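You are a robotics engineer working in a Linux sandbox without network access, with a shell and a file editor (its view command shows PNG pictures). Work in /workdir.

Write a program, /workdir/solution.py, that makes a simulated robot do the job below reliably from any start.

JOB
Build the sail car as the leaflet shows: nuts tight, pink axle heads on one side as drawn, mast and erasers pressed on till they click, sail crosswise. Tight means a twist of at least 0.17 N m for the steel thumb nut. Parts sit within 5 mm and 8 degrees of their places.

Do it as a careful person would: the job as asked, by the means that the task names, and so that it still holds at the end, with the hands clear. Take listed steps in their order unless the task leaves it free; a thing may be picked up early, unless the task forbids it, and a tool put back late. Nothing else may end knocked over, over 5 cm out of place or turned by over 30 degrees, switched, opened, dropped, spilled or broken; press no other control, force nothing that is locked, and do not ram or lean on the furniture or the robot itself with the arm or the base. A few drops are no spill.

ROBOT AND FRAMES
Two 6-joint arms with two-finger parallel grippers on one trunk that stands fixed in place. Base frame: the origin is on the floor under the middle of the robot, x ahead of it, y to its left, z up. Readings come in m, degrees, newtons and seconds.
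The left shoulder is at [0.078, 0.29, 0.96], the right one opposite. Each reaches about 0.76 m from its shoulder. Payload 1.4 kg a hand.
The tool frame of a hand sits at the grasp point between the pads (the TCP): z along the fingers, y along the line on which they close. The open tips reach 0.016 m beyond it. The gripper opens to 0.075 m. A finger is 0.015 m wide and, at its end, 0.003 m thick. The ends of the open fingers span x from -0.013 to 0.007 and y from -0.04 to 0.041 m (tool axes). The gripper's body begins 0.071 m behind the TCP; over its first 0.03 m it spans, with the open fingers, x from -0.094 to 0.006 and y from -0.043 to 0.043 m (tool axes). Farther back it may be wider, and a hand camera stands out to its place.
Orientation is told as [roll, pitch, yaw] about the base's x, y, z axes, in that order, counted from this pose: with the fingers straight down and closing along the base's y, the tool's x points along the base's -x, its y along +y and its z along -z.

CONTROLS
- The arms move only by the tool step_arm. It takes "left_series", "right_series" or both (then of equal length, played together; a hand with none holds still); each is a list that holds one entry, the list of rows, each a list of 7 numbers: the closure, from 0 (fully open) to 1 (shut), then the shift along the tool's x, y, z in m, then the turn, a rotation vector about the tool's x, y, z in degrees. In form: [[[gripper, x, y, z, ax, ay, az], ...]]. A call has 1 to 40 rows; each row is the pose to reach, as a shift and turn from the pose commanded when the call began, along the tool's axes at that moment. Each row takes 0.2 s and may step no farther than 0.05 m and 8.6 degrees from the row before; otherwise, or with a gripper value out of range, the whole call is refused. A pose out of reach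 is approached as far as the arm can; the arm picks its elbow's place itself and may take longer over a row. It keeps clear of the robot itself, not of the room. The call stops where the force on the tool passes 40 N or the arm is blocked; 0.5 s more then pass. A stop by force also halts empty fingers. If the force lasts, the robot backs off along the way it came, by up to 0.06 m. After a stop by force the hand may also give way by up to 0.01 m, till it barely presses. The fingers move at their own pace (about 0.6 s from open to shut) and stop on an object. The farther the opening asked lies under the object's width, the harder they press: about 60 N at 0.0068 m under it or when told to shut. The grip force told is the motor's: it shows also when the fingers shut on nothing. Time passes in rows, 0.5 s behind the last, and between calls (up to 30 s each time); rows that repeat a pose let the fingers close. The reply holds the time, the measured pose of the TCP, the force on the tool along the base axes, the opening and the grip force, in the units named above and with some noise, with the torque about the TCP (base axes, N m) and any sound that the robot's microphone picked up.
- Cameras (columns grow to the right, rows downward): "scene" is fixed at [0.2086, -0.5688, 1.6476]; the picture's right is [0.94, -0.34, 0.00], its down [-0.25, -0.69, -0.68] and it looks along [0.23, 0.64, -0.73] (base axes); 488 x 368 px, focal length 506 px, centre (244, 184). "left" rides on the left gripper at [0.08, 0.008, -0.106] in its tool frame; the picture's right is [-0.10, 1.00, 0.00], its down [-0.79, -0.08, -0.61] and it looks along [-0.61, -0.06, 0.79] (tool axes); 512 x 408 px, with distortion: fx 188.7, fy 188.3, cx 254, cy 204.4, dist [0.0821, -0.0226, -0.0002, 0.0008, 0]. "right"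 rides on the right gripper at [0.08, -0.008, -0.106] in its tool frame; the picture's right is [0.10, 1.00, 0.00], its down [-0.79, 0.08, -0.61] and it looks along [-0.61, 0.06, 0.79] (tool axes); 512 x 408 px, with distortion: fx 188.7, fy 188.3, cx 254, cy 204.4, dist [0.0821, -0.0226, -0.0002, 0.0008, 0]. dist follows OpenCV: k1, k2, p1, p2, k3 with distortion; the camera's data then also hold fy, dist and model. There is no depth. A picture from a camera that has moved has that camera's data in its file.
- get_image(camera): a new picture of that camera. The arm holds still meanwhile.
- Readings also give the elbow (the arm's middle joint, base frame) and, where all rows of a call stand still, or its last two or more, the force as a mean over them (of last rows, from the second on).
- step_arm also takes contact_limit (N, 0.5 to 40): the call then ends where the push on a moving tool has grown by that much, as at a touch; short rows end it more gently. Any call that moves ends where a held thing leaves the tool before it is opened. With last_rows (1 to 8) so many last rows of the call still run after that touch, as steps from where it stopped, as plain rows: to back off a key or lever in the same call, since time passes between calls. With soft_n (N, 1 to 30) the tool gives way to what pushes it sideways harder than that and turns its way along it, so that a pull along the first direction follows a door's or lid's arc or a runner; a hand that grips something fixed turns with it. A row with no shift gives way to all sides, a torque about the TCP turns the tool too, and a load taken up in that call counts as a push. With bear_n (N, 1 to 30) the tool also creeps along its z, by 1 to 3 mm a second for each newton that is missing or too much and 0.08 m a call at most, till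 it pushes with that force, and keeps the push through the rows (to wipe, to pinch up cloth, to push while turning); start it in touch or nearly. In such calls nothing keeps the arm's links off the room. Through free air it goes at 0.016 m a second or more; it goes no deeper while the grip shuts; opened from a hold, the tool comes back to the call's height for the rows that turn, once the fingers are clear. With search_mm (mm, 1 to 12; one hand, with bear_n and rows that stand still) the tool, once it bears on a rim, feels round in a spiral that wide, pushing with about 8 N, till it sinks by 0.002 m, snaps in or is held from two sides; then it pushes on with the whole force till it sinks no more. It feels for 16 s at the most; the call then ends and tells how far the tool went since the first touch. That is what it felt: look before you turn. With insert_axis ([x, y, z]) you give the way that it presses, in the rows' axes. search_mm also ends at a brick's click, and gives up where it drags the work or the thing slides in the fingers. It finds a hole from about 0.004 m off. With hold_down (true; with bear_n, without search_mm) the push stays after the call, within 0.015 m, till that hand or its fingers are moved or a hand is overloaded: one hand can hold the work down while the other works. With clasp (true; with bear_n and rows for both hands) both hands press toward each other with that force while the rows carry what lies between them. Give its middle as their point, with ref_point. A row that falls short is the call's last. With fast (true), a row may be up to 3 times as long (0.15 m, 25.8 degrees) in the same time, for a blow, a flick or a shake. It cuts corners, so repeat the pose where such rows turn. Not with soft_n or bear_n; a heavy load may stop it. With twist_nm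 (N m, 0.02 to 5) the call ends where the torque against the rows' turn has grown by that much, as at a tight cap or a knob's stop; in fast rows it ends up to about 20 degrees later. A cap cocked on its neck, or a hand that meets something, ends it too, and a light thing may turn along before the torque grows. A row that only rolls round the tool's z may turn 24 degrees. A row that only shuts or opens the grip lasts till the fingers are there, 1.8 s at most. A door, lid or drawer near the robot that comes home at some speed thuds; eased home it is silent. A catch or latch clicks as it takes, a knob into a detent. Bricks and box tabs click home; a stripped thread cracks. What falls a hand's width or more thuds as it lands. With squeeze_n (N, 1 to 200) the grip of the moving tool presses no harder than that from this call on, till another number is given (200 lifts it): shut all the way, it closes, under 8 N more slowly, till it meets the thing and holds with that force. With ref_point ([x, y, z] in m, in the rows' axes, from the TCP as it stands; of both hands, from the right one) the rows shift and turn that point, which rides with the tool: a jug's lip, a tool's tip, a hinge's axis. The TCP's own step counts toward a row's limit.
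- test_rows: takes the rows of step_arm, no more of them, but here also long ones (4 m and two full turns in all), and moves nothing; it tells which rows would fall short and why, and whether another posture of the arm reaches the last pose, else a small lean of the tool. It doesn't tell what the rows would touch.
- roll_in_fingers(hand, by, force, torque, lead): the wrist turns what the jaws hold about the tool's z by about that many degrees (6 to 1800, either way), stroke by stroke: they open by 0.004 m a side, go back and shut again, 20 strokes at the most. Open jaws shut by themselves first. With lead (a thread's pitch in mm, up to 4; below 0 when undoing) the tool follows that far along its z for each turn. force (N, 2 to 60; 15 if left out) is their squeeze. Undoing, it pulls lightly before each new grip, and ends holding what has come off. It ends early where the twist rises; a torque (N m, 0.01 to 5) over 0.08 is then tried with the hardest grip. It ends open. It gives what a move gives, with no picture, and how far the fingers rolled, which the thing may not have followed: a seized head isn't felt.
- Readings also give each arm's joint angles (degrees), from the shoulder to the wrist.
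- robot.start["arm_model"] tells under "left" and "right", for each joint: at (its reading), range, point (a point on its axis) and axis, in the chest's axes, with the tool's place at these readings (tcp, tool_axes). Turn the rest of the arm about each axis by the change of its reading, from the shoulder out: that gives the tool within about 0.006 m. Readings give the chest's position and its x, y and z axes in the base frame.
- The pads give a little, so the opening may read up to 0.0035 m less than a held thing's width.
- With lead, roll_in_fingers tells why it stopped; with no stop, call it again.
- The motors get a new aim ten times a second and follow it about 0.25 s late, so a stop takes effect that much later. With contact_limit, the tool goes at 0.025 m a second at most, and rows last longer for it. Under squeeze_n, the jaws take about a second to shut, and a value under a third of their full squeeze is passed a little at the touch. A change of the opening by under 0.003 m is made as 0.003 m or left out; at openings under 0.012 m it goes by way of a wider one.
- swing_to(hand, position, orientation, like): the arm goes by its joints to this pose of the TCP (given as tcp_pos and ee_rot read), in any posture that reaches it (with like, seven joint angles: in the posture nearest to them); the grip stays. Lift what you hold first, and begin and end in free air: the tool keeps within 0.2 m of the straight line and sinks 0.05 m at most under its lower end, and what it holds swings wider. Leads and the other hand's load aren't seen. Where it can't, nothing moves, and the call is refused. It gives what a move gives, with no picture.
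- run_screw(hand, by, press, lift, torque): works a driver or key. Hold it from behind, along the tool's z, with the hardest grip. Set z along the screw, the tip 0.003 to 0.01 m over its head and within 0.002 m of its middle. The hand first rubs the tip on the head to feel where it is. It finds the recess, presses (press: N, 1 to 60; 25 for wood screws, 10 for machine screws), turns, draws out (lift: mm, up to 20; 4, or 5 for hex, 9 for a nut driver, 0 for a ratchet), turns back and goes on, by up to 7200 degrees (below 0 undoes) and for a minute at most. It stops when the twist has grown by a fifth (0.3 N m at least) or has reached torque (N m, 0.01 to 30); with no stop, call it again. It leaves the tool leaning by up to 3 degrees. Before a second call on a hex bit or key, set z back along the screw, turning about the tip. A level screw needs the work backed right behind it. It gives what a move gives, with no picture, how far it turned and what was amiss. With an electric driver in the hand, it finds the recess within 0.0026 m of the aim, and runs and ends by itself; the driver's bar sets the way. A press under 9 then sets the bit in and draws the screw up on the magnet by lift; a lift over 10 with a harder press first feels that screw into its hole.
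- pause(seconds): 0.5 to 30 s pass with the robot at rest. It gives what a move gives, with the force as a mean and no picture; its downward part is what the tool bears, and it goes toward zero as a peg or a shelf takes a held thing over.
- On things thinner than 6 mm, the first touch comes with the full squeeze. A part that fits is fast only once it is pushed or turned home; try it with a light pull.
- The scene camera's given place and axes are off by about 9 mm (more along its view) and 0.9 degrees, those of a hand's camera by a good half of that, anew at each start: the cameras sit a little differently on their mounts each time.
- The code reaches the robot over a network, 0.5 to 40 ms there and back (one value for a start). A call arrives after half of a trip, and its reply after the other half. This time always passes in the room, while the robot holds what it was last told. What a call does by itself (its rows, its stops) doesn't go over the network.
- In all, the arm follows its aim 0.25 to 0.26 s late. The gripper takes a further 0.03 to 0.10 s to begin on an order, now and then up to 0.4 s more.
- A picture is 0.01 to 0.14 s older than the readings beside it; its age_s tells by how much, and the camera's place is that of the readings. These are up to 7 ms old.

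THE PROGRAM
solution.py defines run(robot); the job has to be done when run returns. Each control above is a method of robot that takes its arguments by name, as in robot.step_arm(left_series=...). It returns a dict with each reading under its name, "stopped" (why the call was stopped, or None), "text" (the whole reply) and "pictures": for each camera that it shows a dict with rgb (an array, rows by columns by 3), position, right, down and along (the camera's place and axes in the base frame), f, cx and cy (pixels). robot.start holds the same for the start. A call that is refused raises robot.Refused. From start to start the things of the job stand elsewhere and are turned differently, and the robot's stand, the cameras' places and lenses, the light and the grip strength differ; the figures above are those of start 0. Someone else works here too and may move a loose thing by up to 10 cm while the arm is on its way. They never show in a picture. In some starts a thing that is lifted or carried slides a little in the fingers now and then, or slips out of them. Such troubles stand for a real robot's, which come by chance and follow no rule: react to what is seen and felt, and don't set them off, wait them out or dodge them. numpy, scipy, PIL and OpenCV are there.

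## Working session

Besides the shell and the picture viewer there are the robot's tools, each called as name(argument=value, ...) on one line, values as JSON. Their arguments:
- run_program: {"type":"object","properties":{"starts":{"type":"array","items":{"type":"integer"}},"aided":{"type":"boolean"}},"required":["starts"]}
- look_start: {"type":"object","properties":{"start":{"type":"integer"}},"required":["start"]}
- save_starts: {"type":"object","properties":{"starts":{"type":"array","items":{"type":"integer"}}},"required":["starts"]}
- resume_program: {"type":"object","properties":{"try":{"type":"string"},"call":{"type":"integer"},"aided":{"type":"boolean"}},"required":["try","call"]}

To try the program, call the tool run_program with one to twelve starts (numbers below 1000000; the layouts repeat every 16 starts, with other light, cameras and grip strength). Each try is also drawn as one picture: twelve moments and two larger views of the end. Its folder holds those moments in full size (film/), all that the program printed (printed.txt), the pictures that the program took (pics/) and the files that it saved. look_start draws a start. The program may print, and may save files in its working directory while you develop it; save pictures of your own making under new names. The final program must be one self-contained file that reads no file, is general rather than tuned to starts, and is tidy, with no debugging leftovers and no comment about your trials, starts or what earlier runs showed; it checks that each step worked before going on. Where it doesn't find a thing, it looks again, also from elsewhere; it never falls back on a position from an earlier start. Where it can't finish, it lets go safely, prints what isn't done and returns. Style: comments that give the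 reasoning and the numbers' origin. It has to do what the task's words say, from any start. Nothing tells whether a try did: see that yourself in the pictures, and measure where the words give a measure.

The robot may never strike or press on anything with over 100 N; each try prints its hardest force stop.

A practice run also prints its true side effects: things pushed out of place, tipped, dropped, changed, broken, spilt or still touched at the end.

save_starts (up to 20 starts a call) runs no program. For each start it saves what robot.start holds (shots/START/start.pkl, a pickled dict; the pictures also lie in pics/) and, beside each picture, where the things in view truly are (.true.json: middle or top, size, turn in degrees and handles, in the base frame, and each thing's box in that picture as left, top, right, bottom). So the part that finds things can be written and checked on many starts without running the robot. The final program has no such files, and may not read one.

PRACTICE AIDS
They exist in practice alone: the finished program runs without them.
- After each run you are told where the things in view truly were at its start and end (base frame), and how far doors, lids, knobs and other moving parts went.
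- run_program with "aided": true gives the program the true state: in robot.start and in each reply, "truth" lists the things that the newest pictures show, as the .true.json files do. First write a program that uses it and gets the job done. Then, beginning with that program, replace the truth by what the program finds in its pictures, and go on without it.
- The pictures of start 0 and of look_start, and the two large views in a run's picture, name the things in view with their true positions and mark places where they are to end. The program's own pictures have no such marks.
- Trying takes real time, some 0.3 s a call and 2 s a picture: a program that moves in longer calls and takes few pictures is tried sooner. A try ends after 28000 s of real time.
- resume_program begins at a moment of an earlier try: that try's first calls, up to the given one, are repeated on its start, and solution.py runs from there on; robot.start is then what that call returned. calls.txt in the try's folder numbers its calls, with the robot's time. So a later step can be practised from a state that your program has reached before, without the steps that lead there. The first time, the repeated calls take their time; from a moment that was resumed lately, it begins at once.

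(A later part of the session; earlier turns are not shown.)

```bash
cd /workdir; cat src/a_head.py src/d_kit.py
```

```text
import collections
import copy
import itertools
from functools import partial

import cv2
import numpy as np
from scipy.linalg import block_diag
from scipy.sparse.csgraph import dijkstra
from scipy.spatial import ConvexHull, cKDTree
from scipy.spatial.transform import Rotation

X, Y, Z = np.eye(3)


# ---------------------------------------------------------------------------------------------
# Poses: 4 x 4 matrices. Lengths are in mm and angles in degrees, except at the robot's calls.
# ---------------------------------------------------------------------------------------------

def unit(v):
    v = np.asarray(v, float)
    return v / np.maximum(np.linalg.norm(v, axis=-1, keepdims=True), 1e-12)


def turn(vector):
    """The rotation matrix of a rotation vector in degrees."""
    return cv2.Rodrigues(np.radians(np.asarray(vector, float)))[0]


def turn_of(R):
    """The rotation vector, in degrees, of a rotation matrix or a pose."""
    return Rotation.from_matrix(R[:3, :3]).as_rotvec(degrees=True)


def pose(p=(0, 0, 0), R=None):
    T = np.eye(4)
    T[:3, 3] = p
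    if R is not None:
        T[:3, :3] = R
    return T


def inv(T):
    return pose(-T[:3, :3].T @ T[:3, 3], T[:3, :3].T)


def apply(T, points):
    return np.asarray(points, float) @ T[:3, :3].T + T[:3, 3]


def nudge(step):
    """The pose of six numbers: a shift and a rotation vector."""
    return pose(step[:3], turn(step[3:]))


def offset(A, B):
    """The six numbers that lead from pose A to pose B, in A's axes."""
    D = inv(A) @ B
    return np.r_[D[:3, 3], turn_of(D)]


def shifted(T, shift):
    return pose(shift) @ T


def turned(T, vector, about):
    """T after a rotation about a point; vector and point are in the frame that T is given in."""
    R = turn(vector)
    return pose(about - R @ about, R) @ T


def angle(a, b):
    return np.degrees(np.arccos(np.clip(unit(a) @ unit(b), -1, 1)))


def swing(a, b):
    """The shortest rotation vector that takes direction a to direction b."""
    axis = np.cross(unit(a), unit(b))
    if np.linalg.norm(axis) < 1e-9:
        axis = np.cross(a, X if abs(unit(a)[0]) < 0.9 else Y)
    return unit(axis) * angle(a, b)


def along(p, direction):
    """A pose at p whose z axis has the given direction."""
    return pose(p, turn(swing(Z, direction)))


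def rms(values):
    return float(np.sqrt(np.mean(np.square(values))))


def spread(*deviations):
    """The covariance of independent numbers with these standard deviations."""
    return np.diag(np.square(deviations).astype(float))


def between(A, B, share):
    """The pose on the straight way from A to B."""
    return A @ nudge(share * offset(A, B))


# ---------------------------------------------------------------------------------------------
# The kit. Its sizes were measured in close-up pictures. The board's frame has its origin in the
# middle of the board's top, x toward the car's nose, y to the car's left and z up.
# ---------------------------------------------------------------------------------------------

# Colours as they look on a face that points up and on one that points sideways.
SLATE, TABLE = ((85, 115, 135), (70, 60, 45)), ((175, 175, 135), (105, 105, 80))
PLY, GROOVE = ((190, 190, 155), (65, 60, 40)), ((120, 120, 100), (70, 65, 45))
WOOD, CORK = ((140, 115, 80), (65, 50, 30)), ((130, 115, 80), (85, 75, 50))
TYRE, BLUE = ((170, 185, 165), (105, 120, 105)), ((30, 60, 140), (20, 40, 95))
GREEN, YELLOW = ((55, 160, 95), (25, 90, 45)), ((185, 175, 55), (130, 120, 30))
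PINK, CEDAR = ((185, 130, 185), (130, 85, 130)), ((185, 175, 130), (140, 125, 90))
PURPLE, WHITE = ((100, 60, 160), (65, 35, 110)), ((195, 210, 215), (125, 135, 135))
RED, ORANGE = ((160, 50, 50), (115, 35, 35)), ((205, 125, 45), (140, 80, 25))
GREY, HOLE = ((55, 62, 66), (35, 40, 40)), ((35, 35, 30), (30, 30, 25))

TABLE_TOP = -11.0           # the board is 11 mm thick
BOARD_HEIGHT = 751.0        # of its top, over the floor
CHASSIS_TOP, DECK_TOP, STUD_TOP = 32.0, 40.0, 52.0
STUD_X, AXLE_X, MAST_X = 28.0, 58.0, 102.5
WHEEL_Y, WHEEL_RADIUS, HUB_HALF = 47.5, 25.5, 10.8
AXLE_LENGTH, HEAD_LENGTH, MAST_LENGTH, COLLAR_TOP = 159.0, 14.0, 162.0, 60.0
NUT_HEIGHT, ERASER_LENGTH, SAIL_HEIGHT = 14.0, 37.0, 75.0
WHEEL_STORES = ((0, 190), (0, 270), (-25, -190), (-25, -270))
HUB_STORES = ((50, -190), (50, -270))
AXLE_STORES = (-120, 120)

# How far off a thing may be, in mm and degrees: lying level or tilted, between the pads, in the cradle, or nudged.
LEVEL, TILTED = spread(1.5, 1.5, 0.3, 0.5, 0.5, 3), spread(2, 2, 0.7, 6, 6, 6)
SNUG, SLIPPED = spread(1, 0.4, 1, 0.6, 2, 0.6), spread(5, 0.5, 5, 1.5, 12, 1.5)
CRADLED, ASTRAY = spread(0.4, 0.4, 0.05, 0.05, 0.05, 0.3), spread(5, 5, 2, 3, 3, 8)


def fence(x, y, half_x, half_y, bar, height):
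    """Four low bars round a part's place."""
    x0, x1, y0, y1, z = x - half_x, x + half_x, y - half_y, y + half_y, (0, height)
    return [box((x0, x0 + bar), (y0, y1), z, WOOD), box((x1 - bar, x1), (y0, y1), z, WOOD),
            box((x0 + bar, x1 - bar), (y0, y0 + bar), z, WOOD), box((x0 + bar, x1 - bar), (y1 - bar, y1), z, WOOD)]


def make_board():
    """The board with its label, the chassis' cradle, and the holders of the other parts."""
    solids = [box((-150, 150), (-350, 350), (TABLE_TOP, 0), SLATE), box((-145, -131), (-60, 60), (0, 0.2), WHITE),
              box((-97.6, -85.7), (-24, 24), (0, 22), WOOD), box((121, 132.6), (-24, 24), (0, 22), WOOD),
              box((-85.7, 121), (-24, 24), (0, 14), WOOD), box((107.3, 132.7), (-182.7, -157.3), (0, 22), WOOD),
              rod(0, 7.4, 4.7, 4.7, WOOD, (125, 105))]
    for s in (-1, 1):
        solids.append(box((-25.8, 25.8), (s * 35.8, s * 45.4), (0, 26), WOOD))
        solids.append(box((-145, -85), (-255 + s * 46, -255 + s * 53.7), (0, 8), WOOD))
        for x in (-AXLE_X, AXLE_X):
            solids += fence(x, s * WHEEL_Y, 22, 11.7, 3.3, 5.8)
    for x, y in WHEEL_STORES:
        solids += fence(x, y, 22, 12, 3.1, 5.8)
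    for x, y in HUB_STORES:
        solids += fence(x, y, 12, 23.1, 3.2, 3.2)
    for x, y in itertools.product(AXLE_STORES, (205, 285)):
        for x0, x1, top in ((-14, -5.6, 16.7), (-5.6, 5.6, 12), (5.6, 14, 16.7)):
            solids.append(box((x + x0, x + x1), (y - 3.8, y + 3.8), (0, top), WOOD))
    return Thing('board', solids)


def make_table():
    """The table round the board, and the room taken by the leaning leaflet and by the tub behind the board."""
    leaflet = [(x + 0.75 * (z - TABLE_TOP), y, z) for x in (180, 230) for y in (-400, 400) for z in (TABLE_TOP, 260)]
    return Thing('table', [box((-197, 400), (-520, 480), (TABLE_TOP - 25, TABLE_TOP), TABLE, False),
                           Hull(leaflet, (BEYOND, BEYOND), False),
                           box((130, 400), (-650, -355), (TABLE_TOP, 100), (BEYOND, BEYOND), False)])


def make_shelf():
    """The plate that carries the arms, in the chest's frame."""
    return Thing('shelf', [box((-90, 170), (-430, 430), (-110, -65), GREY, False)])


def ground(points):
    """The height of the board or the table under the points."""
    return np.where((np.abs(points[..., :2]) <= (150, 350)).all(-1), 0, TABLE_TOP)


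def make_chassis():
    width, height, a, b = (-35, 35), (14.5, CHASSIS_TOP), AXLE_X - 5.8, AXLE_X + 5.8
    solids = [box(x, width, height, PLY) for x in ((-85, -b), (-a, a), (b, 85))]
    solids += [box((85, 120), (-20, 20), height, PLY), rod(31, CHASSIS_TOP + 0.05, 5.75, 5.75, HOLE, (MAST_X, 0))]
    for s in (-1, 1):
        solids += [box((s * a, s * b), width, (14.5, 21), GROOVE), rod(CHASSIS_TOP, STUD_TOP, 3, 3, STEEL, (s * STUD_X, 0))]
    return Thing('chassis', solids)


def spins(step, flips=False):
    """Turns about a part's own z, so many degrees apart; with `flips` also with that axis reversed."""
    turns = [pose(R=spin(2, a)) for a in np.arange(0, 360, step)]
    return np.array(turns + [pose(R=spin(0, 180)) @ T for T in turns if flips])


def grasp(point, pitch, depth, frame=np.eye(3)):
    """
    A tool pose in a part's frame. The fingers close along the frame's y and come down its z, pitched about
    y. The part's `point` lies between the pads, `depth` from their tips and in the middle of their width.
    """
    R = frame @ spin(1, -pitch) @ DOWN
    return pose(point - R @ [1 - 0.3 * max(depth - 6, 0), 0, TIP - depth], R)


def bite(height, pitch, depth):
    """A grasp across a rod along z. The pads reach `depth` past its axis, and cover it evenly round that height."""
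    R = spin(1, -pitch) @ DOWN
    corners = np.array([(7.2, 0, 0), (7.2, 0, TIP), (-5.2, 0, TIP), (-18.5, 0, 0)]) @ R.T
    past = corners[:, 0] * np.sign(R[0, 2])
    past += depth - past.max()
    ends = [a + (b - a) * u / (u - v) for a, b, u, v in zip(corners, np.roll(corners, 1, 0), past, np.roll(past, 1))
            if (u > 0) != (v > 0)]
    return pose(height * Z - np.mean(ends, 0), R)


class Part(Thing):
    """
    A loose part. likes: the poses in which it looks the same. grasps: rows of (tool pose, width between the
    pads, cost). squeeze: in N. rests: how it can lie on a flat top. way_out: the lift that frees it.
    It is known once it has been seen, and sure once from close by. It is fitted when it has been seen in its
    place on the car, and fast when it can't come off: screwed tight, clicked home or on its axle.
    """

    def __init__(self, name, solids, T, likes, grasps, squeeze, rests, way_out=20.0):
        super().__init__(name, solids, T)
        self.likes, self.squeeze, self.rests, self.way_out = likes, squeeze, rests, way_out
        self.grasps, self.widths, self.costs = (np.array(column) for column in zip(*grasps))
        self.round = len(likes) > 4
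        self.known = self.sure = self.stored = T is not None
        self.doubt, self.roomy, self.leans = LEVEL, {}, []
        self.fitted = self.fast = False

    def nearest(self, place):
        """Of the poses that look like `place`, the one nearest to the part's own."""
        like = max(place @ self.likes, key=lambda T: (T[:3, :3] * self.T[:3, :3]).sum())
        return pose(like[:3, 3], turn(swing(self.axis, like[:3, 2])) @ self.T[:3, :3]) if self.round else like

    def lose(self):
        self.known = self.sure = self.fitted = self.fast
        self.stored = False

    def squash(self, share):
        """Shows the part as it looks when the pads, which close along its y, leave it this share of its width."""


class Eraser(Part):

    def squash(self, share):
        self._edges = None
        for solid in self.solids:
            solid.scale = np.array([1, min(share, 1), 1])


def make_deck():
    solids = [box((-80, 80), (-28, 28), (-4, 4), GREEN)]
    solids += [rod(-4.05, 4.05, 4.3, 4.3, HOLE, (x, 0)) for x in (-STUD_X, STUD_X)]
    grasps = [(grasp(0 * Z, pitch, depth), 56, abs(depth - 3) / 2)
              for pitch in range(-45, 46, 5) for depth in (0, 1, 2, 3)]
    return Part('deck', solids, pose((-115, -255, 12), spin(2, 90)), spins(180, True), grasps, 25, [pose(4 * Z)])


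def make_nut():
    """A twelve-sided head, 10 mm high, on a boss. The origin lies halfway up the whole."""
    half = NUT_HEIGHT / 2
    solids = [rod(-3, half, 11.85, 11.85, STEEL), rod(-half, -3, 7, 7, STEEL), rod(-half - 0.05, half + 0.05, 3.5, 3.5, HOLE)]
    grasps = [(grasp(2 * Z, pitch, depth), 23.5, (6 - depth) / 2) for pitch in range(-180, 180, 5) for depth in (2, 4, 6)]
    # One that lies on its head is turned over in two goes, by way of its side. For that the hand has to lean far
    # over, and so to take it high up. Let go 12 degrees short of its side, it falls onto it.
    grasps += [(grasp(-1 * Z, s * pitch, 2), 23.5, 3) for pitch in range(125, 160, 5) for s in (-1, 1)]
    nut = Part('nut', solids, None, spins(10), grasps, 20, [pose(half * Z), along(half * Z, -Z), along(11.7 * Z, X)])
    nut.leans = [pose(13 * Z, spin(1, 102))]
    return nut


def make_wheel(x, y):
    solids = [rod(-5.9, 5.9, WHEEL_RADIUS, WHEEL_RADIUS, TYRE), rod(-6, 6, 24.7, 24.7, BLUE),
              rod(-HUB_HALF, HUB_HALF, 9.3, 9.3, CORK), rod(-HUB_HALF - 0.05, HUB_HALF + 0.05, 6.3, 6.3, HOLE)]
    # By the faces, between the rim and the hub; a wheel that has fallen over only by the tyre.
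    grasps = [(grasp(19 * Y, pitch, 5, spin(0, -90)), 12, (pitch / 30) ** 2) for pitch in range(-40, 41, 10)]
    grasps += [(grasp(0 * Z, pitch, 4), 51, 6) for pitch in range(-60, 61, 10)]
    rests = [along(WHEEL_RADIUS * Z, X), pose(12.8 * Z, spin(1, 16))]
    return Part('wheel', solids, along((x, y, WHEEL_RADIUS), Y), spins(10, True), grasps, 20, rests)


def pencil(start, length, radius, paint):
    """A pencil's shaft from `start` on, its sharpened cone and its lead."""
    return [rod(start, length - 15, radius, radius, paint), rod(length - 15, length - 4.4, radius, 2.3, CEDAR),
            rod(length - 4.4, length, 2.3, 0.8, HOLE if paint is YELLOW else paint)]


def make_axle(x):
    solids = [rod(0, HEAD_LENGTH, 8.3, 8.3, PINK)] + pencil(HEAD_LENGTH, AXLE_LENGTH, 4.85, YELLOW)
    # By the head, so that it can be pushed all the way in.
    grasps = [(bite(height, pitch, depth), 16.5, abs(height - 7) / 2 + (8 - depth) / 3)
              for pitch in range(-140, 141, 10) if abs(pitch) > 30 for height in (4, 7) for depth in (5, 8)]
    return Part('axle', solids, along((x, 318.5, 17.1), -Y), spins(10), grasps, 30, [along(8.3 * Z, (1, 0, -0.025))])


def make_eraser(name, paint, T):
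    """A cap eraser: its opening lies at the origin, and z runs to its closed end."""
    solids = [rod(0, 28.5, 8.3, 8.3, paint), rod(28.5, ERASER_LENGTH, 8.3, 3.8, paint),
              rod(-0.05, 1, 6.6, 6.6, 0.55 * np.array(paint))]
    grasps = [(bite(height, pitch, depth), 16.5, abs(height - 19) / 4 + (5.5 - depth) / 1.5)
              for pitch in range(-140, 141, 10) if abs(pitch) > 30 for height in (15, 19) for depth in (3.5, 5.5)]
    return Eraser(name, solids, T, spins(10), grasps, 12, [along(8.3 * Z, X)])


def make_mast():
    solids = pencil(0, MAST_LENGTH, 5.35, PURPLE) + [rod(COLLAR_TOP - 5, COLLAR_TOP, 7.6, 7.6, TYRE)]
    # The lower the grasp, the less a slant in the fingers moves the foot.
    grasps = [(grasp(height * Z, pitch, 12), 10, height / 30)
              for pitch in range(-130, 131, 10) for height in range(40, 131, 10) if abs(height - COLLAR_TOP) > 15]
    return Part('mast', solids, pose((120, -170, 0)), spins(10), grasps, 60, [along(5.3 * Z, (1, 0, 0.04))], 35)


def make_sail():
    height = (0, SAIL_HEIGHT)
    solids = [box((-0.9, 0.9), (-45.6, 45.6), height, WHITE), rod(*height, 7.2, 7.2, WHITE),
              rod(-0.05, SAIL_HEIGHT + 0.05, 5.6, 5.6, HOLE)]
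    solids += [box((-1, 1), (s * 18.8, s * 34.3), height, RED) for s in (-1, 1)]
    # By the tube, a finger on either side of the card, which lets them close up to 30 degrees askew.
    grasps = [(grasp(level * Z, pitch, 7, spin(2, 90 + skew)), 14.5, (skew / 20) ** 2)
              for pitch in range(-100, 101, 5) for skew in range(-20, 21, 10) for level in (62, 69)]
    return Part('sail', solids, pose((120, -275, 0)), spins(180), grasps, 10, [np.eye(4)], 40)


# ---------------------------------------------------------------------------------------------
# A hand's shape, in the tool frame of the left one; the right one is its mirror image in y.
# ---------------------------------------------------------------------------------------------

TIP = 15.5          # the fingertips reach this far beyond the TCP
FULL_GAP = 75.0

# The fingers' outline as the hand's camera sees it: the finger's side (0: the rail), and the corners.
OUTLINE = ((-1, ((7.25, -1.66, 11.77), (7.43, -6.22, -14.96), (7.77, -23.03, -56.2), (6.3, -24.52, -63.27), (-40, -24.09, -63.42))),
           (-1, ((-53.45, -1.75, -41.74), (-18.3, 0, -0.18), (-5.13, 0, 14.53), (6.95, 0, 13.65))),
           (1, ((-41.98, 25.21, -69.89), (3.92, 24.64, -70.3), (7.11, 22.29, -51.8), (7.73, 6.48, -15.38), (6.21, 2.38, 13.69))),
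           (1, ((3.01, 0, 14.53), (-5.62, 0, 14.79), (-18.73, 0, 0.04), (-49.49, 1.84, -36.65))),
           (1, ((7.16, -12.2, -65.35), (6.92, -31.99, -65.25))),
           (0, ((-0.68, -1.3, -71.55), (-0.47, -19.4, -71.66))))


def make_finger(outward):
    """A thin wedge at the tip and a thick one behind it; the pad lies in the plane y = 0."""
    waist = [(7.5, 0, -15), (7.5, 6.5, -15), (-31, 0, -15), (-31, 3, -15)]
    tip = [(x, y, TIP) for x in (7.2, -5.2) for y in (0, 2.4)]
    root = [(7.5, 23, -54), (7, 25, -70), (7, 0, -70), (-42, 25, -70), (-78, 0, -70), (-78, 3, -70)]
    heel = [(x, y, z) for x, z in ((-55, -44), (-55, -70), (-96, -70), (-96, -62)) for y in (0, 8)]
    return Thing('finger', [Hull(np.array(corners) * [1, outward, 1], GREY, False)
                            for corners in (waist + tip, waist + root, heel)])


def make_palm(side):
    """The gripper's body, its motor, and the camera on its stick."""
    camera = list(itertools.product((-18, 18), (-17, 17), (-32, 2))) @ spin(1, 37.5)
    return Thing('palm', [box((-94, 7), (-47, 47), (-101, -69), GREY, False),
                          rod(-150, -101, 36, 36, GREY, (-ASIDE, 0), False),
                          Round((-15, 0, -135), (85, 8 * side, -126), 7, 7, GREY, False),
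                          Hull(camera + [80, 8 * side, -106], GREY, False)])


def make_link(length, radius):
    return Thing('link', [rod(-radius, length + radius, radius, radius, (BEYOND, BEYOND), seen=False)])
```

```bash
cd /workdir; cat src/b_vision.py
```

```text
# ---------------------------------------------------------------------------------------------
# Seeing: things are built of convex solids, and their edges are fitted to a picture's edges.
# ---------------------------------------------------------------------------------------------

STEP = 1.0          # mm between the points laid on a solid's edges
SPACING = 2.5       # px between those of them that are used in a picture
GAMMA = 2.2         # pixel values go with this root of the light
BEYOND = np.array([150.0, 160, 160])    # walls, floor and leaflet are all light and greyish
STEEL = ((170, 180, 190), (100, 110, 120))      # it mirrors the room, so it may as well look dark or white


class Hull:
    """A convex solid with flat faces. paint is its colour on top and at the sides."""

    def __init__(self, corners, paint, seen=True):
        self.corners, self.paint, self.seen = np.array(corners, float), paint, seen
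        self.middle = self.corners.mean(0)
        self.reach = np.linalg.norm(self.corners - self.middle, axis=1).max()
        self.hull = ConvexHull(self.corners)
        self.planes = np.unique(self.hull.equations.round(7), axis=0)

    def edges(self):
        """Rows of: point, tangent, the normals of the two faces, running number."""
        rows, hull = [], self.hull
        for i, face in enumerate(hull.simplices):
            for k, j in enumerate(hull.neighbors[i]):
                n1, n2 = hull.equations[i, :3], hull.equations[j, :3]
                if j > i and n1 @ n2 < 0.99999:
                    a, b = self.corners[np.delete(face, k)]
                    n = max(1, round(np.linalg.norm(b - a) / STEP))
                    points = a + np.outer((np.arange(n) + 0.5) / n, b - a)
                    rows.append(np.c_[points, np.tile(np.r_[unit(b - a), n1, n2], (n, 1)), np.arange(n) - n // 2])
        return np.vstack(rows)

    def outline(self, eye):
        return np.zeros((0, 13))

    def wire(self):
        """Points on the edges, for telling how near other things come."""
        rows = self.edges()
        return np.vstack([self.corners, rows[rows[:, 12] % (4 if self.reach < 100 else 12) == 0, :3]])

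    def cast(self, eye, rays):
        """How far each ray goes till it enters the solid, and the normal there."""
        rate = rays @ self.planes[:, :3].T
        rate[np.abs(rate) < 1e-12] = 1e-12
        t = -(self.planes[:, :3] @ eye + self.planes[:, 3]) / rate
        entering = np.where(rate < 0, t, -np.inf)
        face, enter = entering.argmax(1), entering.max(1)
        hit = (enter > 0) & (enter < np.where(rate > 0, t, np.inf).min(1))
        return np.where(hit, enter, np.inf), self.planes[face, :3]

    def distance(self, points):
        return (points @ self.planes[:, :3].T + self.planes[:, 3]).max(1)


class Round:
    """A cylinder or cone from a to b with the radii r0 and r1. `scale` squashes it along its own axes."""

    def __init__(self, a, b, r0, r1, paint, seen=True):
        a, b = np.array(a, float), np.array(b, float)
        self.frame, self.length = along(a, b - a), np.linalg.norm(b - a)
        self.r0, self.slope, self.paint, self.seen = r0, (r1 - r0) / self.length, paint, seen
        self.middle, self.reach, self.scale = (a + b) / 2, np.hypot(self.length / 2, max(r0, r1)), np.ones(3)

    def _rows(self, around, height, tangent, cap):
        out = np.c_[np.cos(around), np.sin(around), 0 * around]
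        side = unit(out / self.scale - self.slope * Z)
        points = out * self.scale * (self.r0 + self.slope * height)[:, None] + np.outer(height, Z)
        R = self.frame[:3, :3].T
        other = np.tile(cap * Z, (len(out), 1)) if cap else -side
        return np.c_[apply(self.frame, points), unit(tangent(out) * self.scale) @ R, side @ R, other @ R,
                     np.arange(len(out)) - len(out) // 2]

    def edges(self):
        rows = []
        for height, cap in ((0, -1), (self.length, 1)):
            n = max(8, round(2 * np.pi * (self.r0 + self.slope * height) / STEP))
            rows.append(self._rows(np.arange(n) * 2 * np.pi / n, np.full(n, height), lambda o: np.cross(Z, o), cap))
        return np.vstack(rows)

    def outline(self, eye):
        """The two lines where the side turns away from the eye."""
        x, y, z = apply(inv(self.frame), eye) / self.scale
        cosine = (self.r0 + self.slope * z) / max(np.hypot(x, y), 1e-9)
        n = round(self.length / STEP)
        if abs(cosine) >= 1 or n < 2:
            return np.zeros((0, 13))
        height = (np.arange(n) + 0.5) / n * self.length
        return np.vstack([self._rows(np.full(n, np.arctan2(y, x) + s * np.arccos(cosine)), height,
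                                     lambda o: Z + self.slope * o, 0) for s in (-1, 1)])

    def wire(self):
        """Rings of points, for telling how near other things come."""
        around = np.linspace(0, 2 * np.pi, 8 if self.r0 < 9 else 16, endpoint=False)
        heights = np.linspace(0, self.length, 2 + int(self.length / max(8, self.r0)))
        return apply(self.frame, [[(self.r0 + self.slope * h) * np.cos(a), (self.r0 + self.slope * h) * np.sin(a), h]
                                  for h in heights for a in around])

    def cast(self, eye, rays):
        o, d, k = apply(inv(self.frame), eye) / self.scale, rays @ self.frame[:3, :3] / self.scale, self.slope
        r = self.r0 + k * o[2]
        a = d[:, 0] ** 2 + d[:, 1] ** 2 - (k * d[:, 2]) ** 2
        b = d[:, 0] * o[0] + d[:, 1] * o[1] - k * r * d[:, 2]
        with np.errstate(all='ignore'):
            t = (-b - np.sqrt(b * b - a * (o[0] ** 2 + o[1] ** 2 - r * r))) / a
            height = o[2] + t * d[:, 2]
            t = np.where((t > 0) & (height >= 0) & (height <= self.length), t, np.inf)
            level = np.where(d[:, 2] > 0, 0, self.length)
            tc = (level - o[2]) / d[:, 2]
            cap = (tc > 0) & (tc < t) & (np.hypot(o[0] + tc * d[:, 0], o[1] + tc * d[:, 1]) <= self.r0 + k * level)
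        t = np.where(cap, tc, t)
        side = unit(unit((o + d * np.minimum(t, 1e6)[:, None]) * [1, 1, 0]) - k * Z)
        return t, np.where(cap[:, None], -np.sign(d[:, 2:]) * Z, side) @ self.frame[:3, :3].T

    def distance(self, points):
        x, y, z = apply(inv(self.frame), points).T
        return np.maximum(np.hypot(x, y) - self.r0 - self.slope * np.clip(z, 0, self.length),
                          np.maximum(-z, z - self.length))


def box(x, y, z, paint, seen=True):
    return Hull(list(itertools.product(x, y, z)), paint, seen)


def rod(z0, z1, r0, r1, paint, at=(0, 0), seen=True):
    return Round((*at, z0), (*at, z1), r0, r1, paint, seen)


class Thing:
    """Solids that move as one, and their pose T in the board's frame."""

    def __init__(self, name, solids, T=None):
        self.name, self.solids, self.T = name, solids, np.eye(4) if T is None else T
        self.middles = np.array([s.middle for s in solids])
        self.reaches = np.array([s.reach for s in solids])
        frames = [s.wire() for s in solids]
        self.wire = np.vstack(frames)
        self.lows, self.highs = np.array([f.min(0) for f in frames]), np.array([f.max(0) for f in frames])
        self.low, self.high = self.lows.min(0), self.highs.max(0)
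        self.middle, self.reach = (self.low + self.high) / 2, np.linalg.norm(self.high - self.low) / 2
        self._edges = None

    @property
    def p(self):
        return self.T[:3, 3]

    @property
    def axis(self):
        return self.T[:3, 2]

    def at(self, height):
        return self.p + height * self.axis

    def edges(self, eye):
        """The edge points that face the eye, in the thing's own frame, each with its solid's number."""
        def numbered(rows_of):
            rows = [(rows_of(s), i) for i, s in enumerate(self.solids) if s.seen]
            return np.vstack([np.zeros((0, 14))] + [np.c_[r, np.full(len(r), i)] for r, i in rows])
        if self._edges is None:
            self._edges = numbered(lambda s: s.edges())
        eye, E = apply(inv(self.T), eye), self._edges
        sight = eye - E[:, :3]
        facing = ((sight * E[:, 6:9]).sum(1) > 0) | ((sight * E[:, 9:12]).sum(1) > 0)
        return np.vstack([E[facing], numbered(lambda s: s.outline(eye))])

    @property
    def centre(self):
        return apply(self.T, self.middle)

    def distance(self, points, within):
        """The least distance of the points from the thing (below 0 inside it), capped at `within`."""
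        points = (points - self.p) @ self.T[:3, :3]
        points = points[((points > self.low - within) & (points < self.high + within)).all(1)]
        if not len(points):
            return within
        near = ((self.lows < points.max(0) + within) & (self.highs > points.min(0) - within)).all(1)
        return min([within] + [self.solids[i].distance(points).min() for i in np.flatnonzero(near)])


def clearance(these, those, within):
    """The least gap between two groups of things, capped at `within`. Convex solids can only meet with an edge."""
    centres, reaches = np.array([b.centre for b in those]).reshape(-1, 3), np.array([b.reach for b in those])
    gap = within
    for a in these:
        wire = apply(a.T, a.wire)
        for i in np.flatnonzero(np.linalg.norm(centres - a.centre, axis=1) < reaches + a.reach + within):
            b = those[i]
            gap = min(gap, b.distance(wire, within), a.distance(apply(b.T, b.wire), within))
            if gap < -3:
                return gap
    return gap


def render(things, eye, rays, skip=None):
    """For each unit ray: the distance to the first solid, its colour, and the thing's number."""
    far, colour, owner = np.full(len(rays), np.inf), np.tile(BEYOND, (len(rays), 1)), np.full(len(rays), -1)
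    for n, thing in enumerate(things):
        o, d = apply(inv(thing.T), eye), rays @ thing.T[:3, :3]
        to = thing.middles - o
        square = (to * to).sum(1) - thing.reaches ** 2
        near = (to @ d.T) > np.where(square > 0, np.sqrt(np.abs(square)), -np.inf)[:, None]
        if skip is not None:
            own = np.flatnonzero(skip[0] == n)
            near[skip[1][own], own] = False
        for k in np.flatnonzero(near.any(1)):
            i = np.flatnonzero(near[k])
            t, normal = thing.solids[k].cast(o, d[i])
            first = t < far[i]
            i = i[first]
            top, side = np.array(thing.solids[k].paint, float)
            up = np.clip(normal[first] @ thing.T[2, :3], -0.4, 1)
            far[i], colour[i], owner[i] = t[first], side * (top / side) ** up[:, None], n
    return far, colour, owner


def tone(rgb):
    """Logarithmic colours: their differences hardly depend on the light or the colour cast."""
    return np.log(rgb + 18.0)


def weigh(step):
    """Shadows change brightness, not hue: so brightness counts less in a colour step."""
    return step - 0.55 * step.mean(-1, keepdims=True)


class View:
    """A picture and the pose T of its camera (x right, y down, z along the view)."""

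    def __init__(self, picture):
        self.rgb = np.asarray(picture['rgb'], np.float32)[..., :3]
        self.size = np.array(self.rgb.shape[1::-1])
        self.f = np.array([picture['f'], picture.get('fy', picture['f'])], float)
        self.centre = np.array([picture['cx'], picture['cy']]) - 0.5     # pixel (0, 0) spans 0 to 1
        self.lens = np.r_[picture.get('dist', np.zeros(5)), np.zeros(5)][:5]
        u, _, v = np.linalg.svd(np.c_[picture['right'], picture['down'], picture['along']])
        self.T = pose(1000 * np.asarray(picture['position']), u @ v)
        self.light = cv2.GaussianBlur((self.rgb / 255) ** GAMMA, (0, 0), 0.7)
        self.known_slopes = {}

    def slopes(self, blur):
        """Each pixel's colour steps to the right and downward, in the picture blurred by so many px."""
        if blur not in self.known_slopes:
            tones = weigh(tone(cv2.GaussianBlur(self.rgb, (0, 0), blur)))
            self.known_slopes[blur] = np.dstack(np.gradient(tones, axis=(1, 0))).reshape(-1, 6) * np.float32(2.5 * blur)
        return self.known_slopes[blur]

    def pixels(self, points):
        """Pixels of points given in the camera's frame; far outside the picture if they aren't in view."""
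        xy = points[..., :2] / np.maximum(points[..., 2:], 1e-6)
        r2 = (xy * xy).sum(-1)
        outside, r2 = r2 > 3.2, np.minimum(r2, 3.2)
        k1, k2, p1, p2, k3 = self.lens
        x, y = xy[..., 0], xy[..., 1]
        gain = 1 + r2 * (k1 + r2 * (k2 + r2 * k3))
        xy = np.stack([x * gain + 2 * p1 * x * y + p2 * (r2 + 2 * x * x),
                       y * gain + 2 * p2 * x * y + p1 * (r2 + 2 * y * y)], -1)
        return np.where(outside[..., None], -1e4, xy * self.f + self.centre)

    def project(self, points):
        return self.pixels(apply(inv(self.T), points))

    def rays(self, pixels):
        K = np.array([[self.f[0], 0, self.centre[0]], [0, self.f[1], self.centre[1]], [0, 0, 1]])
        xy = cv2.undistortPoints(np.asarray(pixels, float).reshape(-1, 1, 2), K, self.lens)[:, 0]
        return unit(np.c_[xy, np.ones(len(xy))]) @ self.T[:3, :3].T

    def inside(self, pixels, margin=3):
        return np.all((pixels >= margin) & (pixels <= self.size - 1 - margin), axis=-1)

    def sample(self, pixels, image=None):
        """The light (or another image) at a table (rows by columns by 2) of pixels."""
        return cv2.remap(self.light if image is None else image, pixels.astype(np.float32), None,
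                         cv2.INTER_CUBIC, borderMode=cv2.BORDER_REPLICATE)


def edges_of(view, things, wanted, spacing=SPACING):
    """The edges of `wanted` that the view should show, with all `things` in the way or behind them."""
    eye, rows = view.T[:3, 3], [np.zeros((0, 9))]
    for n, thing in enumerate(things):
        if thing in wanted:
            E = thing.edges(eye)
            points, tangents = apply(thing.T, E[:, :3]), E[:, 3:6] @ thing.T[:3, :3].T
            px = view.project(points)
            run = view.project(points + 0.1 * STEP * tangents) - px
            stride = np.maximum(1, np.round(0.1 * spacing / np.maximum(np.linalg.norm(run, axis=1), 1e-3)))
            keep = view.inside(px) & (E[:, 12] % stride == 0) & (stride < 4 * spacing)
            rows.append(np.c_[points, px, unit(run[:, ::-1] * [1, -1]), np.full(len(E), n), E[:, 13]][keep])
    rows = np.vstack(rows)
    if len(rows):
        sight = rows[:, :3] - eye
        far = render(things, eye, unit(sight), rows[:, 7:].T.astype(int))[0]
        rows = rows[far > np.linalg.norm(sight, axis=1) - 0.3]
    step, plain = np.zeros((0, 3)), np.zeros(0)
    if len(rows):
        across = rows[:, None, 3:5] + np.array([-2.4, -0.5, 0.5, 2.4])[:, None] * rows[:, None, 5:7]
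        steps = weigh(np.diff(tone(render(things, eye, view.rays(across))[1]).reshape(-1, 4, 3), axis=1))
        step, sizes = steps[:, 1], np.linalg.norm(steps, axis=2)
        # An edge with another one close beside it is blurred into it and so counts less.
        plain = 1 / (1 + (3 * (sizes[:, 0] + sizes[:, 2]) / np.maximum(sizes[:, 1], 1e-3)) ** 2)
    shiny = np.array([things[n].solids[k].paint is STEEL for n, k in rows[:, 7:].astype(int)], bool)
    keep = np.linalg.norm(step, axis=1) > 0.12
    step[shiny] = 0
    rows = rows[keep]
    return Edges(view, rows[:, :3], rows[:, 5:7], step[keep], plain[keep], rows[:, 7].astype(int))


class Edges:
    """Points on edges, with the edge's normal in the picture and the colour step along it (0: any step)."""

    def __init__(self, view, points, normal, step, plain, source=None):
        self.view, self.points, self.normal, self.step, self.plain = view, points, normal, step, plain
        self.source, self.shiny = source, ~step.any(1)
        self.size = np.where(self.shiny, 0.5, np.linalg.norm(step, axis=1))

    def __len__(self):
        return len(self.points)

    def every(self, n):
        return Edges(self.view, self.points[::n], self.normal[::n], self.step[::n], self.plain[::n], self.source[::n])

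    def search(self, px, reach):
        """Looks across each edge within `reach` px: the best place, and how well it fits (0 to 1)."""
        s = np.arange(-reach - 1.5, reach + 1.51, 0.5)
        line = px[:, None] + s[:, None] * self.normal[:, None]
        side = (self.normal[:, ::-1] * [1, -1])[:, None]
        colours = np.maximum(sum(self.view.sample(line + k * side) for k in (-1, 0, 1)) / 3, 0)
        tones = tone(255 * colours ** (1 / GAMMA))
        step = weigh(tones[:, 4:] - tones[:, :-4])
        strength = np.linalg.norm(step, axis=2)
        match = np.where(self.shiny[:, None], strength, (step * unit(self.step)[:, None]).sum(2))
        likeness = np.clip(match / np.maximum(strength, 1e-6), 0, 1)
        fit = np.clip(match / (0.3 * self.size[:, None] + 0.03), 0, 1) * likeness ** 2
        i = np.arange(len(px))
        peaks = (match[:, 1:-1] >= match[:, :-2]) & (match[:, 1:-1] > match[:, 2:])
        best = (peaks * fit[:, 1:-1] * np.exp(-0.5 * (s[3:-3] / reach) ** 2) * (2 + np.tanh(match[:, 1:-1]))).argmax(1) + 1
        # The lens blurs light, not tones: so the place of a step in brightness is taken from the light.
        # A step in hue is better taken from the tones, where the shading of round things hardly shifts it.
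        light = colours[:, 4:] - colours[:, :-4]
        light = (light * unit(light[i, best])[:, None]).sum(2)
        hue = step - step.mean(2, keepdims=True)
        hued = np.sqrt(3) * self.step.std(1) > np.maximum(0.93 * self.size, 0.3)
        slope = np.where(hued[:, None], (hue * unit(hue[i, best])[:, None]).sum(2), light)
        top = best
        for _ in range(3):
            top = np.clip(top + np.stack([slope[i, top + k] for k in (-1, 0, 1)]).argmax(0) - 1, 1, slope.shape[1] - 2)
        a, b, c = slope[i, top - 1], slope[i, top], slope[i, top + 1]
        fine = 0.5 * (a - c) / np.minimum(a - 2 * b + c, -1e-9)
        good = peaks[i, best - 1] & (np.abs(fine) <= 0.6) & self.view.inside(px)
        return px + (s[top + 2] + 0.5 * np.clip(fine, -1, 1))[:, None] * self.normal, fit[i, best] * good

    def agreement(self, px, blur):
        """For many guesses of the points' pixels (guesses by points by 2): how well the picture agrees."""
        slopes, normal, scores = self.view.slopes(blur), self.normal[self.shiny], []
        wanted = ((self.normal[:, :, None] * unit(self.step)[:, None]).reshape(-1, 6)).astype(np.float32)
        for part in np.array_split(px, max(1, px.size // 400000)):
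            at = np.clip(np.rint(part).astype(int), 0, self.view.size - 1)
            found = slopes[at[..., 1] * self.view.size[0] + at[..., 0]]
            match, steel = np.einsum('gpk,pk->gp', found, wanted), found[:, self.shiny]
            match[:, self.shiny] = np.linalg.norm(steel[..., :3] * normal[:, :1] + steel[..., 3:] * normal[:, 1:], axis=2)
            likeness = np.clip(match / (np.sqrt(np.einsum('gpk,gpk->gp', found, found)) + 1e-6), 0, 1)
            fit = np.clip(match / (0.5 * self.size + 0.05), 0, 1) * likeness ** (2 + 4 * self.shiny)
            scores.append((fit * self.view.inside(part, 0)).mean(1))
        return np.concatenate(scores)


def settle(pixels_of, sets, information, reaches, start=None):
    """
    Fits a few numbers to edges. pixels_of(numbers) gives the pixels of each set's points; `information`
    (an inverse covariance) holds the numbers near 0. Returns them, their covariance, and for each point
    whether its edge was found where the fit puts it.
    """
    n = len(information)
    x = np.zeros(n) if start is None else np.array(start, float)
    normal, plain = np.vstack([e.normal for e in sets]), np.concatenate([e.plain for e in sets])
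    for reach in reaches:
        px = pixels_of(x)
        found, fit = (np.concatenate(a) for a in zip(*[e.search(p, reach) for e, p in zip(sets, px)]))
        px = np.vstack(px)
        J = np.stack([((np.vstack(pixels_of(x + 0.01 * d)) - px) * normal).sum(1) / 0.01 for d in np.eye(n)], 1)
        fit = fit * (np.abs(J).max(1) < 1e3)
        gap, dx = ((found - px) * normal).sum(1), np.zeros(n)
        for scale in np.geomspace(reach / 1.5, max(0.45, reach / 6), 6):
            # Neighbouring points err alike, so each counts as if it were good to 1 px only.
            weight = fit * (0.15 + 0.85 * plain) / (1 + ((gap - J @ dx) / scale) ** 2) ** (1 if reach > 3 else 1.5)
            H = J.T @ (J * weight[:, None]) + information
            dx = np.linalg.solve(H, J.T @ (gap * weight) - information @ x)
        x = x + dx
    return x, np.linalg.inv(H), (fit > 0.3) & (np.abs(gap - J @ dx) < 1.0)


def guess(sets, pixels_of, doubt):
    """
    A rough start for settle: draws many shifts and turns from the covariance `doubt`, keeps those that
    agree best with the pictures, and draws again round them. pixels_of(shifts, rotations) gives the pixels.
    """
    random, middle = np.random.default_rng(0), np.zeros(6)
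    for _ in range(4):
        draws = random.multivariate_normal(middle, 1.5 * doubt, 700, method='eigh')
        draws[0] = middle
        pixels = pixels_of(draws[:, :3], Rotation.from_rotvec(draws[:, 3:], degrees=True).as_matrix())
        spread = max(np.median(np.linalg.norm(px[:50] - px[0], axis=2)) for px in pixels)
        if spread < 1.5:
            break
        blur = 4 if spread > 12 else 2.5 if spread > 5 else 1.5
        best = np.argsort(-sum(len(e) * e.agreement(px, blur) for e, px in zip(sets, pixels)))[:8]
        middle, doubt = draws[best[0]], 0.5 * np.cov(draws[best].T) + 0.06 * doubt
    return middle


class Fit:
    """
    Moves cameras and loose things till the things' edges lie on those in the pictures. `loose` gives for
    each view or thing that may move a frame and the covariance of its shift and turn in that frame.
    `riders` tells which things move along with which view. Only the `wanted` things' edges are used.
    """

    def __init__(self, views, things, wanted, loose, riders):
        self.views, self.things, self.wanted, self.loose, self.riders = views, things, wanted, loose, riders
        self.movers = list(loose)
        self.homes = {m: m.T for m in self.movers + list(riders)}
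        self.x = np.zeros(6 * len(loose))
        for mover in self.movers:
            self.roughly(mover)
        information = block_diag(*[np.linalg.inv(doubt) for _, doubt in loose.values()])
        for spacing, reaches in ((5, (5, 3)), (SPACING, (3, 2, 1.5))):
            self.sets = [edges_of(view, things, wanted, spacing) for view in views]
            self.sets = [e for e in self.sets if len(e)]
            self.doubts, self.hits = np.linalg.inv(information), np.zeros(0, bool)
            if self.sets:
                self.x, self.doubts, self.hits = settle(self.projector(), self.sets, information, reaches, self.x)
            self.move(self.x)

    def block(self, mover):
        return slice(6 * self.movers.index(mover), 6 * self.movers.index(mover) + 6)

    def move(self, x):
        steps = {m: frame @ nudge(x[self.block(m)]) @ inv(frame) for m, (frame, _) in self.loose.items()}
        for m, home in self.homes.items():
            m.T = steps.get(self.riders.get(m), np.eye(4)) @ steps.get(m, np.eye(4)) @ home

    def projector(self):
        groups = [[(thing, e.source == n, apply(inv(thing.T), e.points[e.source == n]))
                   for n, thing in enumerate(self.things) if thing in self.homes and (e.source == n).any()]
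                  for e in self.sets]

        def pixels_of(x):
            self.move(x)
            pixels = []
            for edges, group in zip(self.sets, groups):
                points = edges.points.copy()
                for thing, own, local in group:
                    points[own] = apply(thing.T, local)
                pixels.append(edges.view.project(points))
            return pixels
        return pixels_of

    def roughly(self, mover):
        """Searches for one mover alone, where it may be farther off than settle reaches."""
        frame, doubt = self.loose[mover]
        if np.sqrt(np.trace(doubt[:3, :3])) + 2 * np.sqrt(np.trace(doubt[3:, 3:])) < 4.5:
            return
        camera = mover in self.views
        if camera:
            sets = [edges_of(mover, self.things, [t for t in self.wanted if t not in self.riders], 9)]
        else:
            sets = [edges_of(view, self.things, [mover], 4) for view in self.views]
        sets = [e.every(1 + len(e) // 200) for e in sets if len(e) > 5]
        frame = mover.T @ inv(self.homes[mover]) @ frame

        def pixels_of(shifts, turns):
            local = [apply(inv(frame), e.points) for e in sets]
            moved = [(p - shifts[:, None]) @ turns if camera else p @ turns.swapaxes(1, 2) + shifts[:, None] for p in local]
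            return [e.view.project(apply(frame, p)) for e, p in zip(sets, moved)]
        if sets:
            self.x[self.block(mover)] = guess(sets, pixels_of, doubt)
            self.move(self.x)

    def doubt(self, mover):
        return self.doubts[self.block(mover), self.block(mover)]

    def weights(self, things, view=None):
        numbers = [n for n, thing in enumerate(self.things) if thing in things]
        return np.concatenate([[]] + [e.plain * np.isin(e.source, numbers) * (view in (None, e.view)) for e in self.sets])

    def share(self, things, view=None):
        """Which share of these things' edges was found; a handful of points counts for little."""
        weights = self.weights(things, view)
        return float(weights @ self.hits / (weights.sum() + 3))
```

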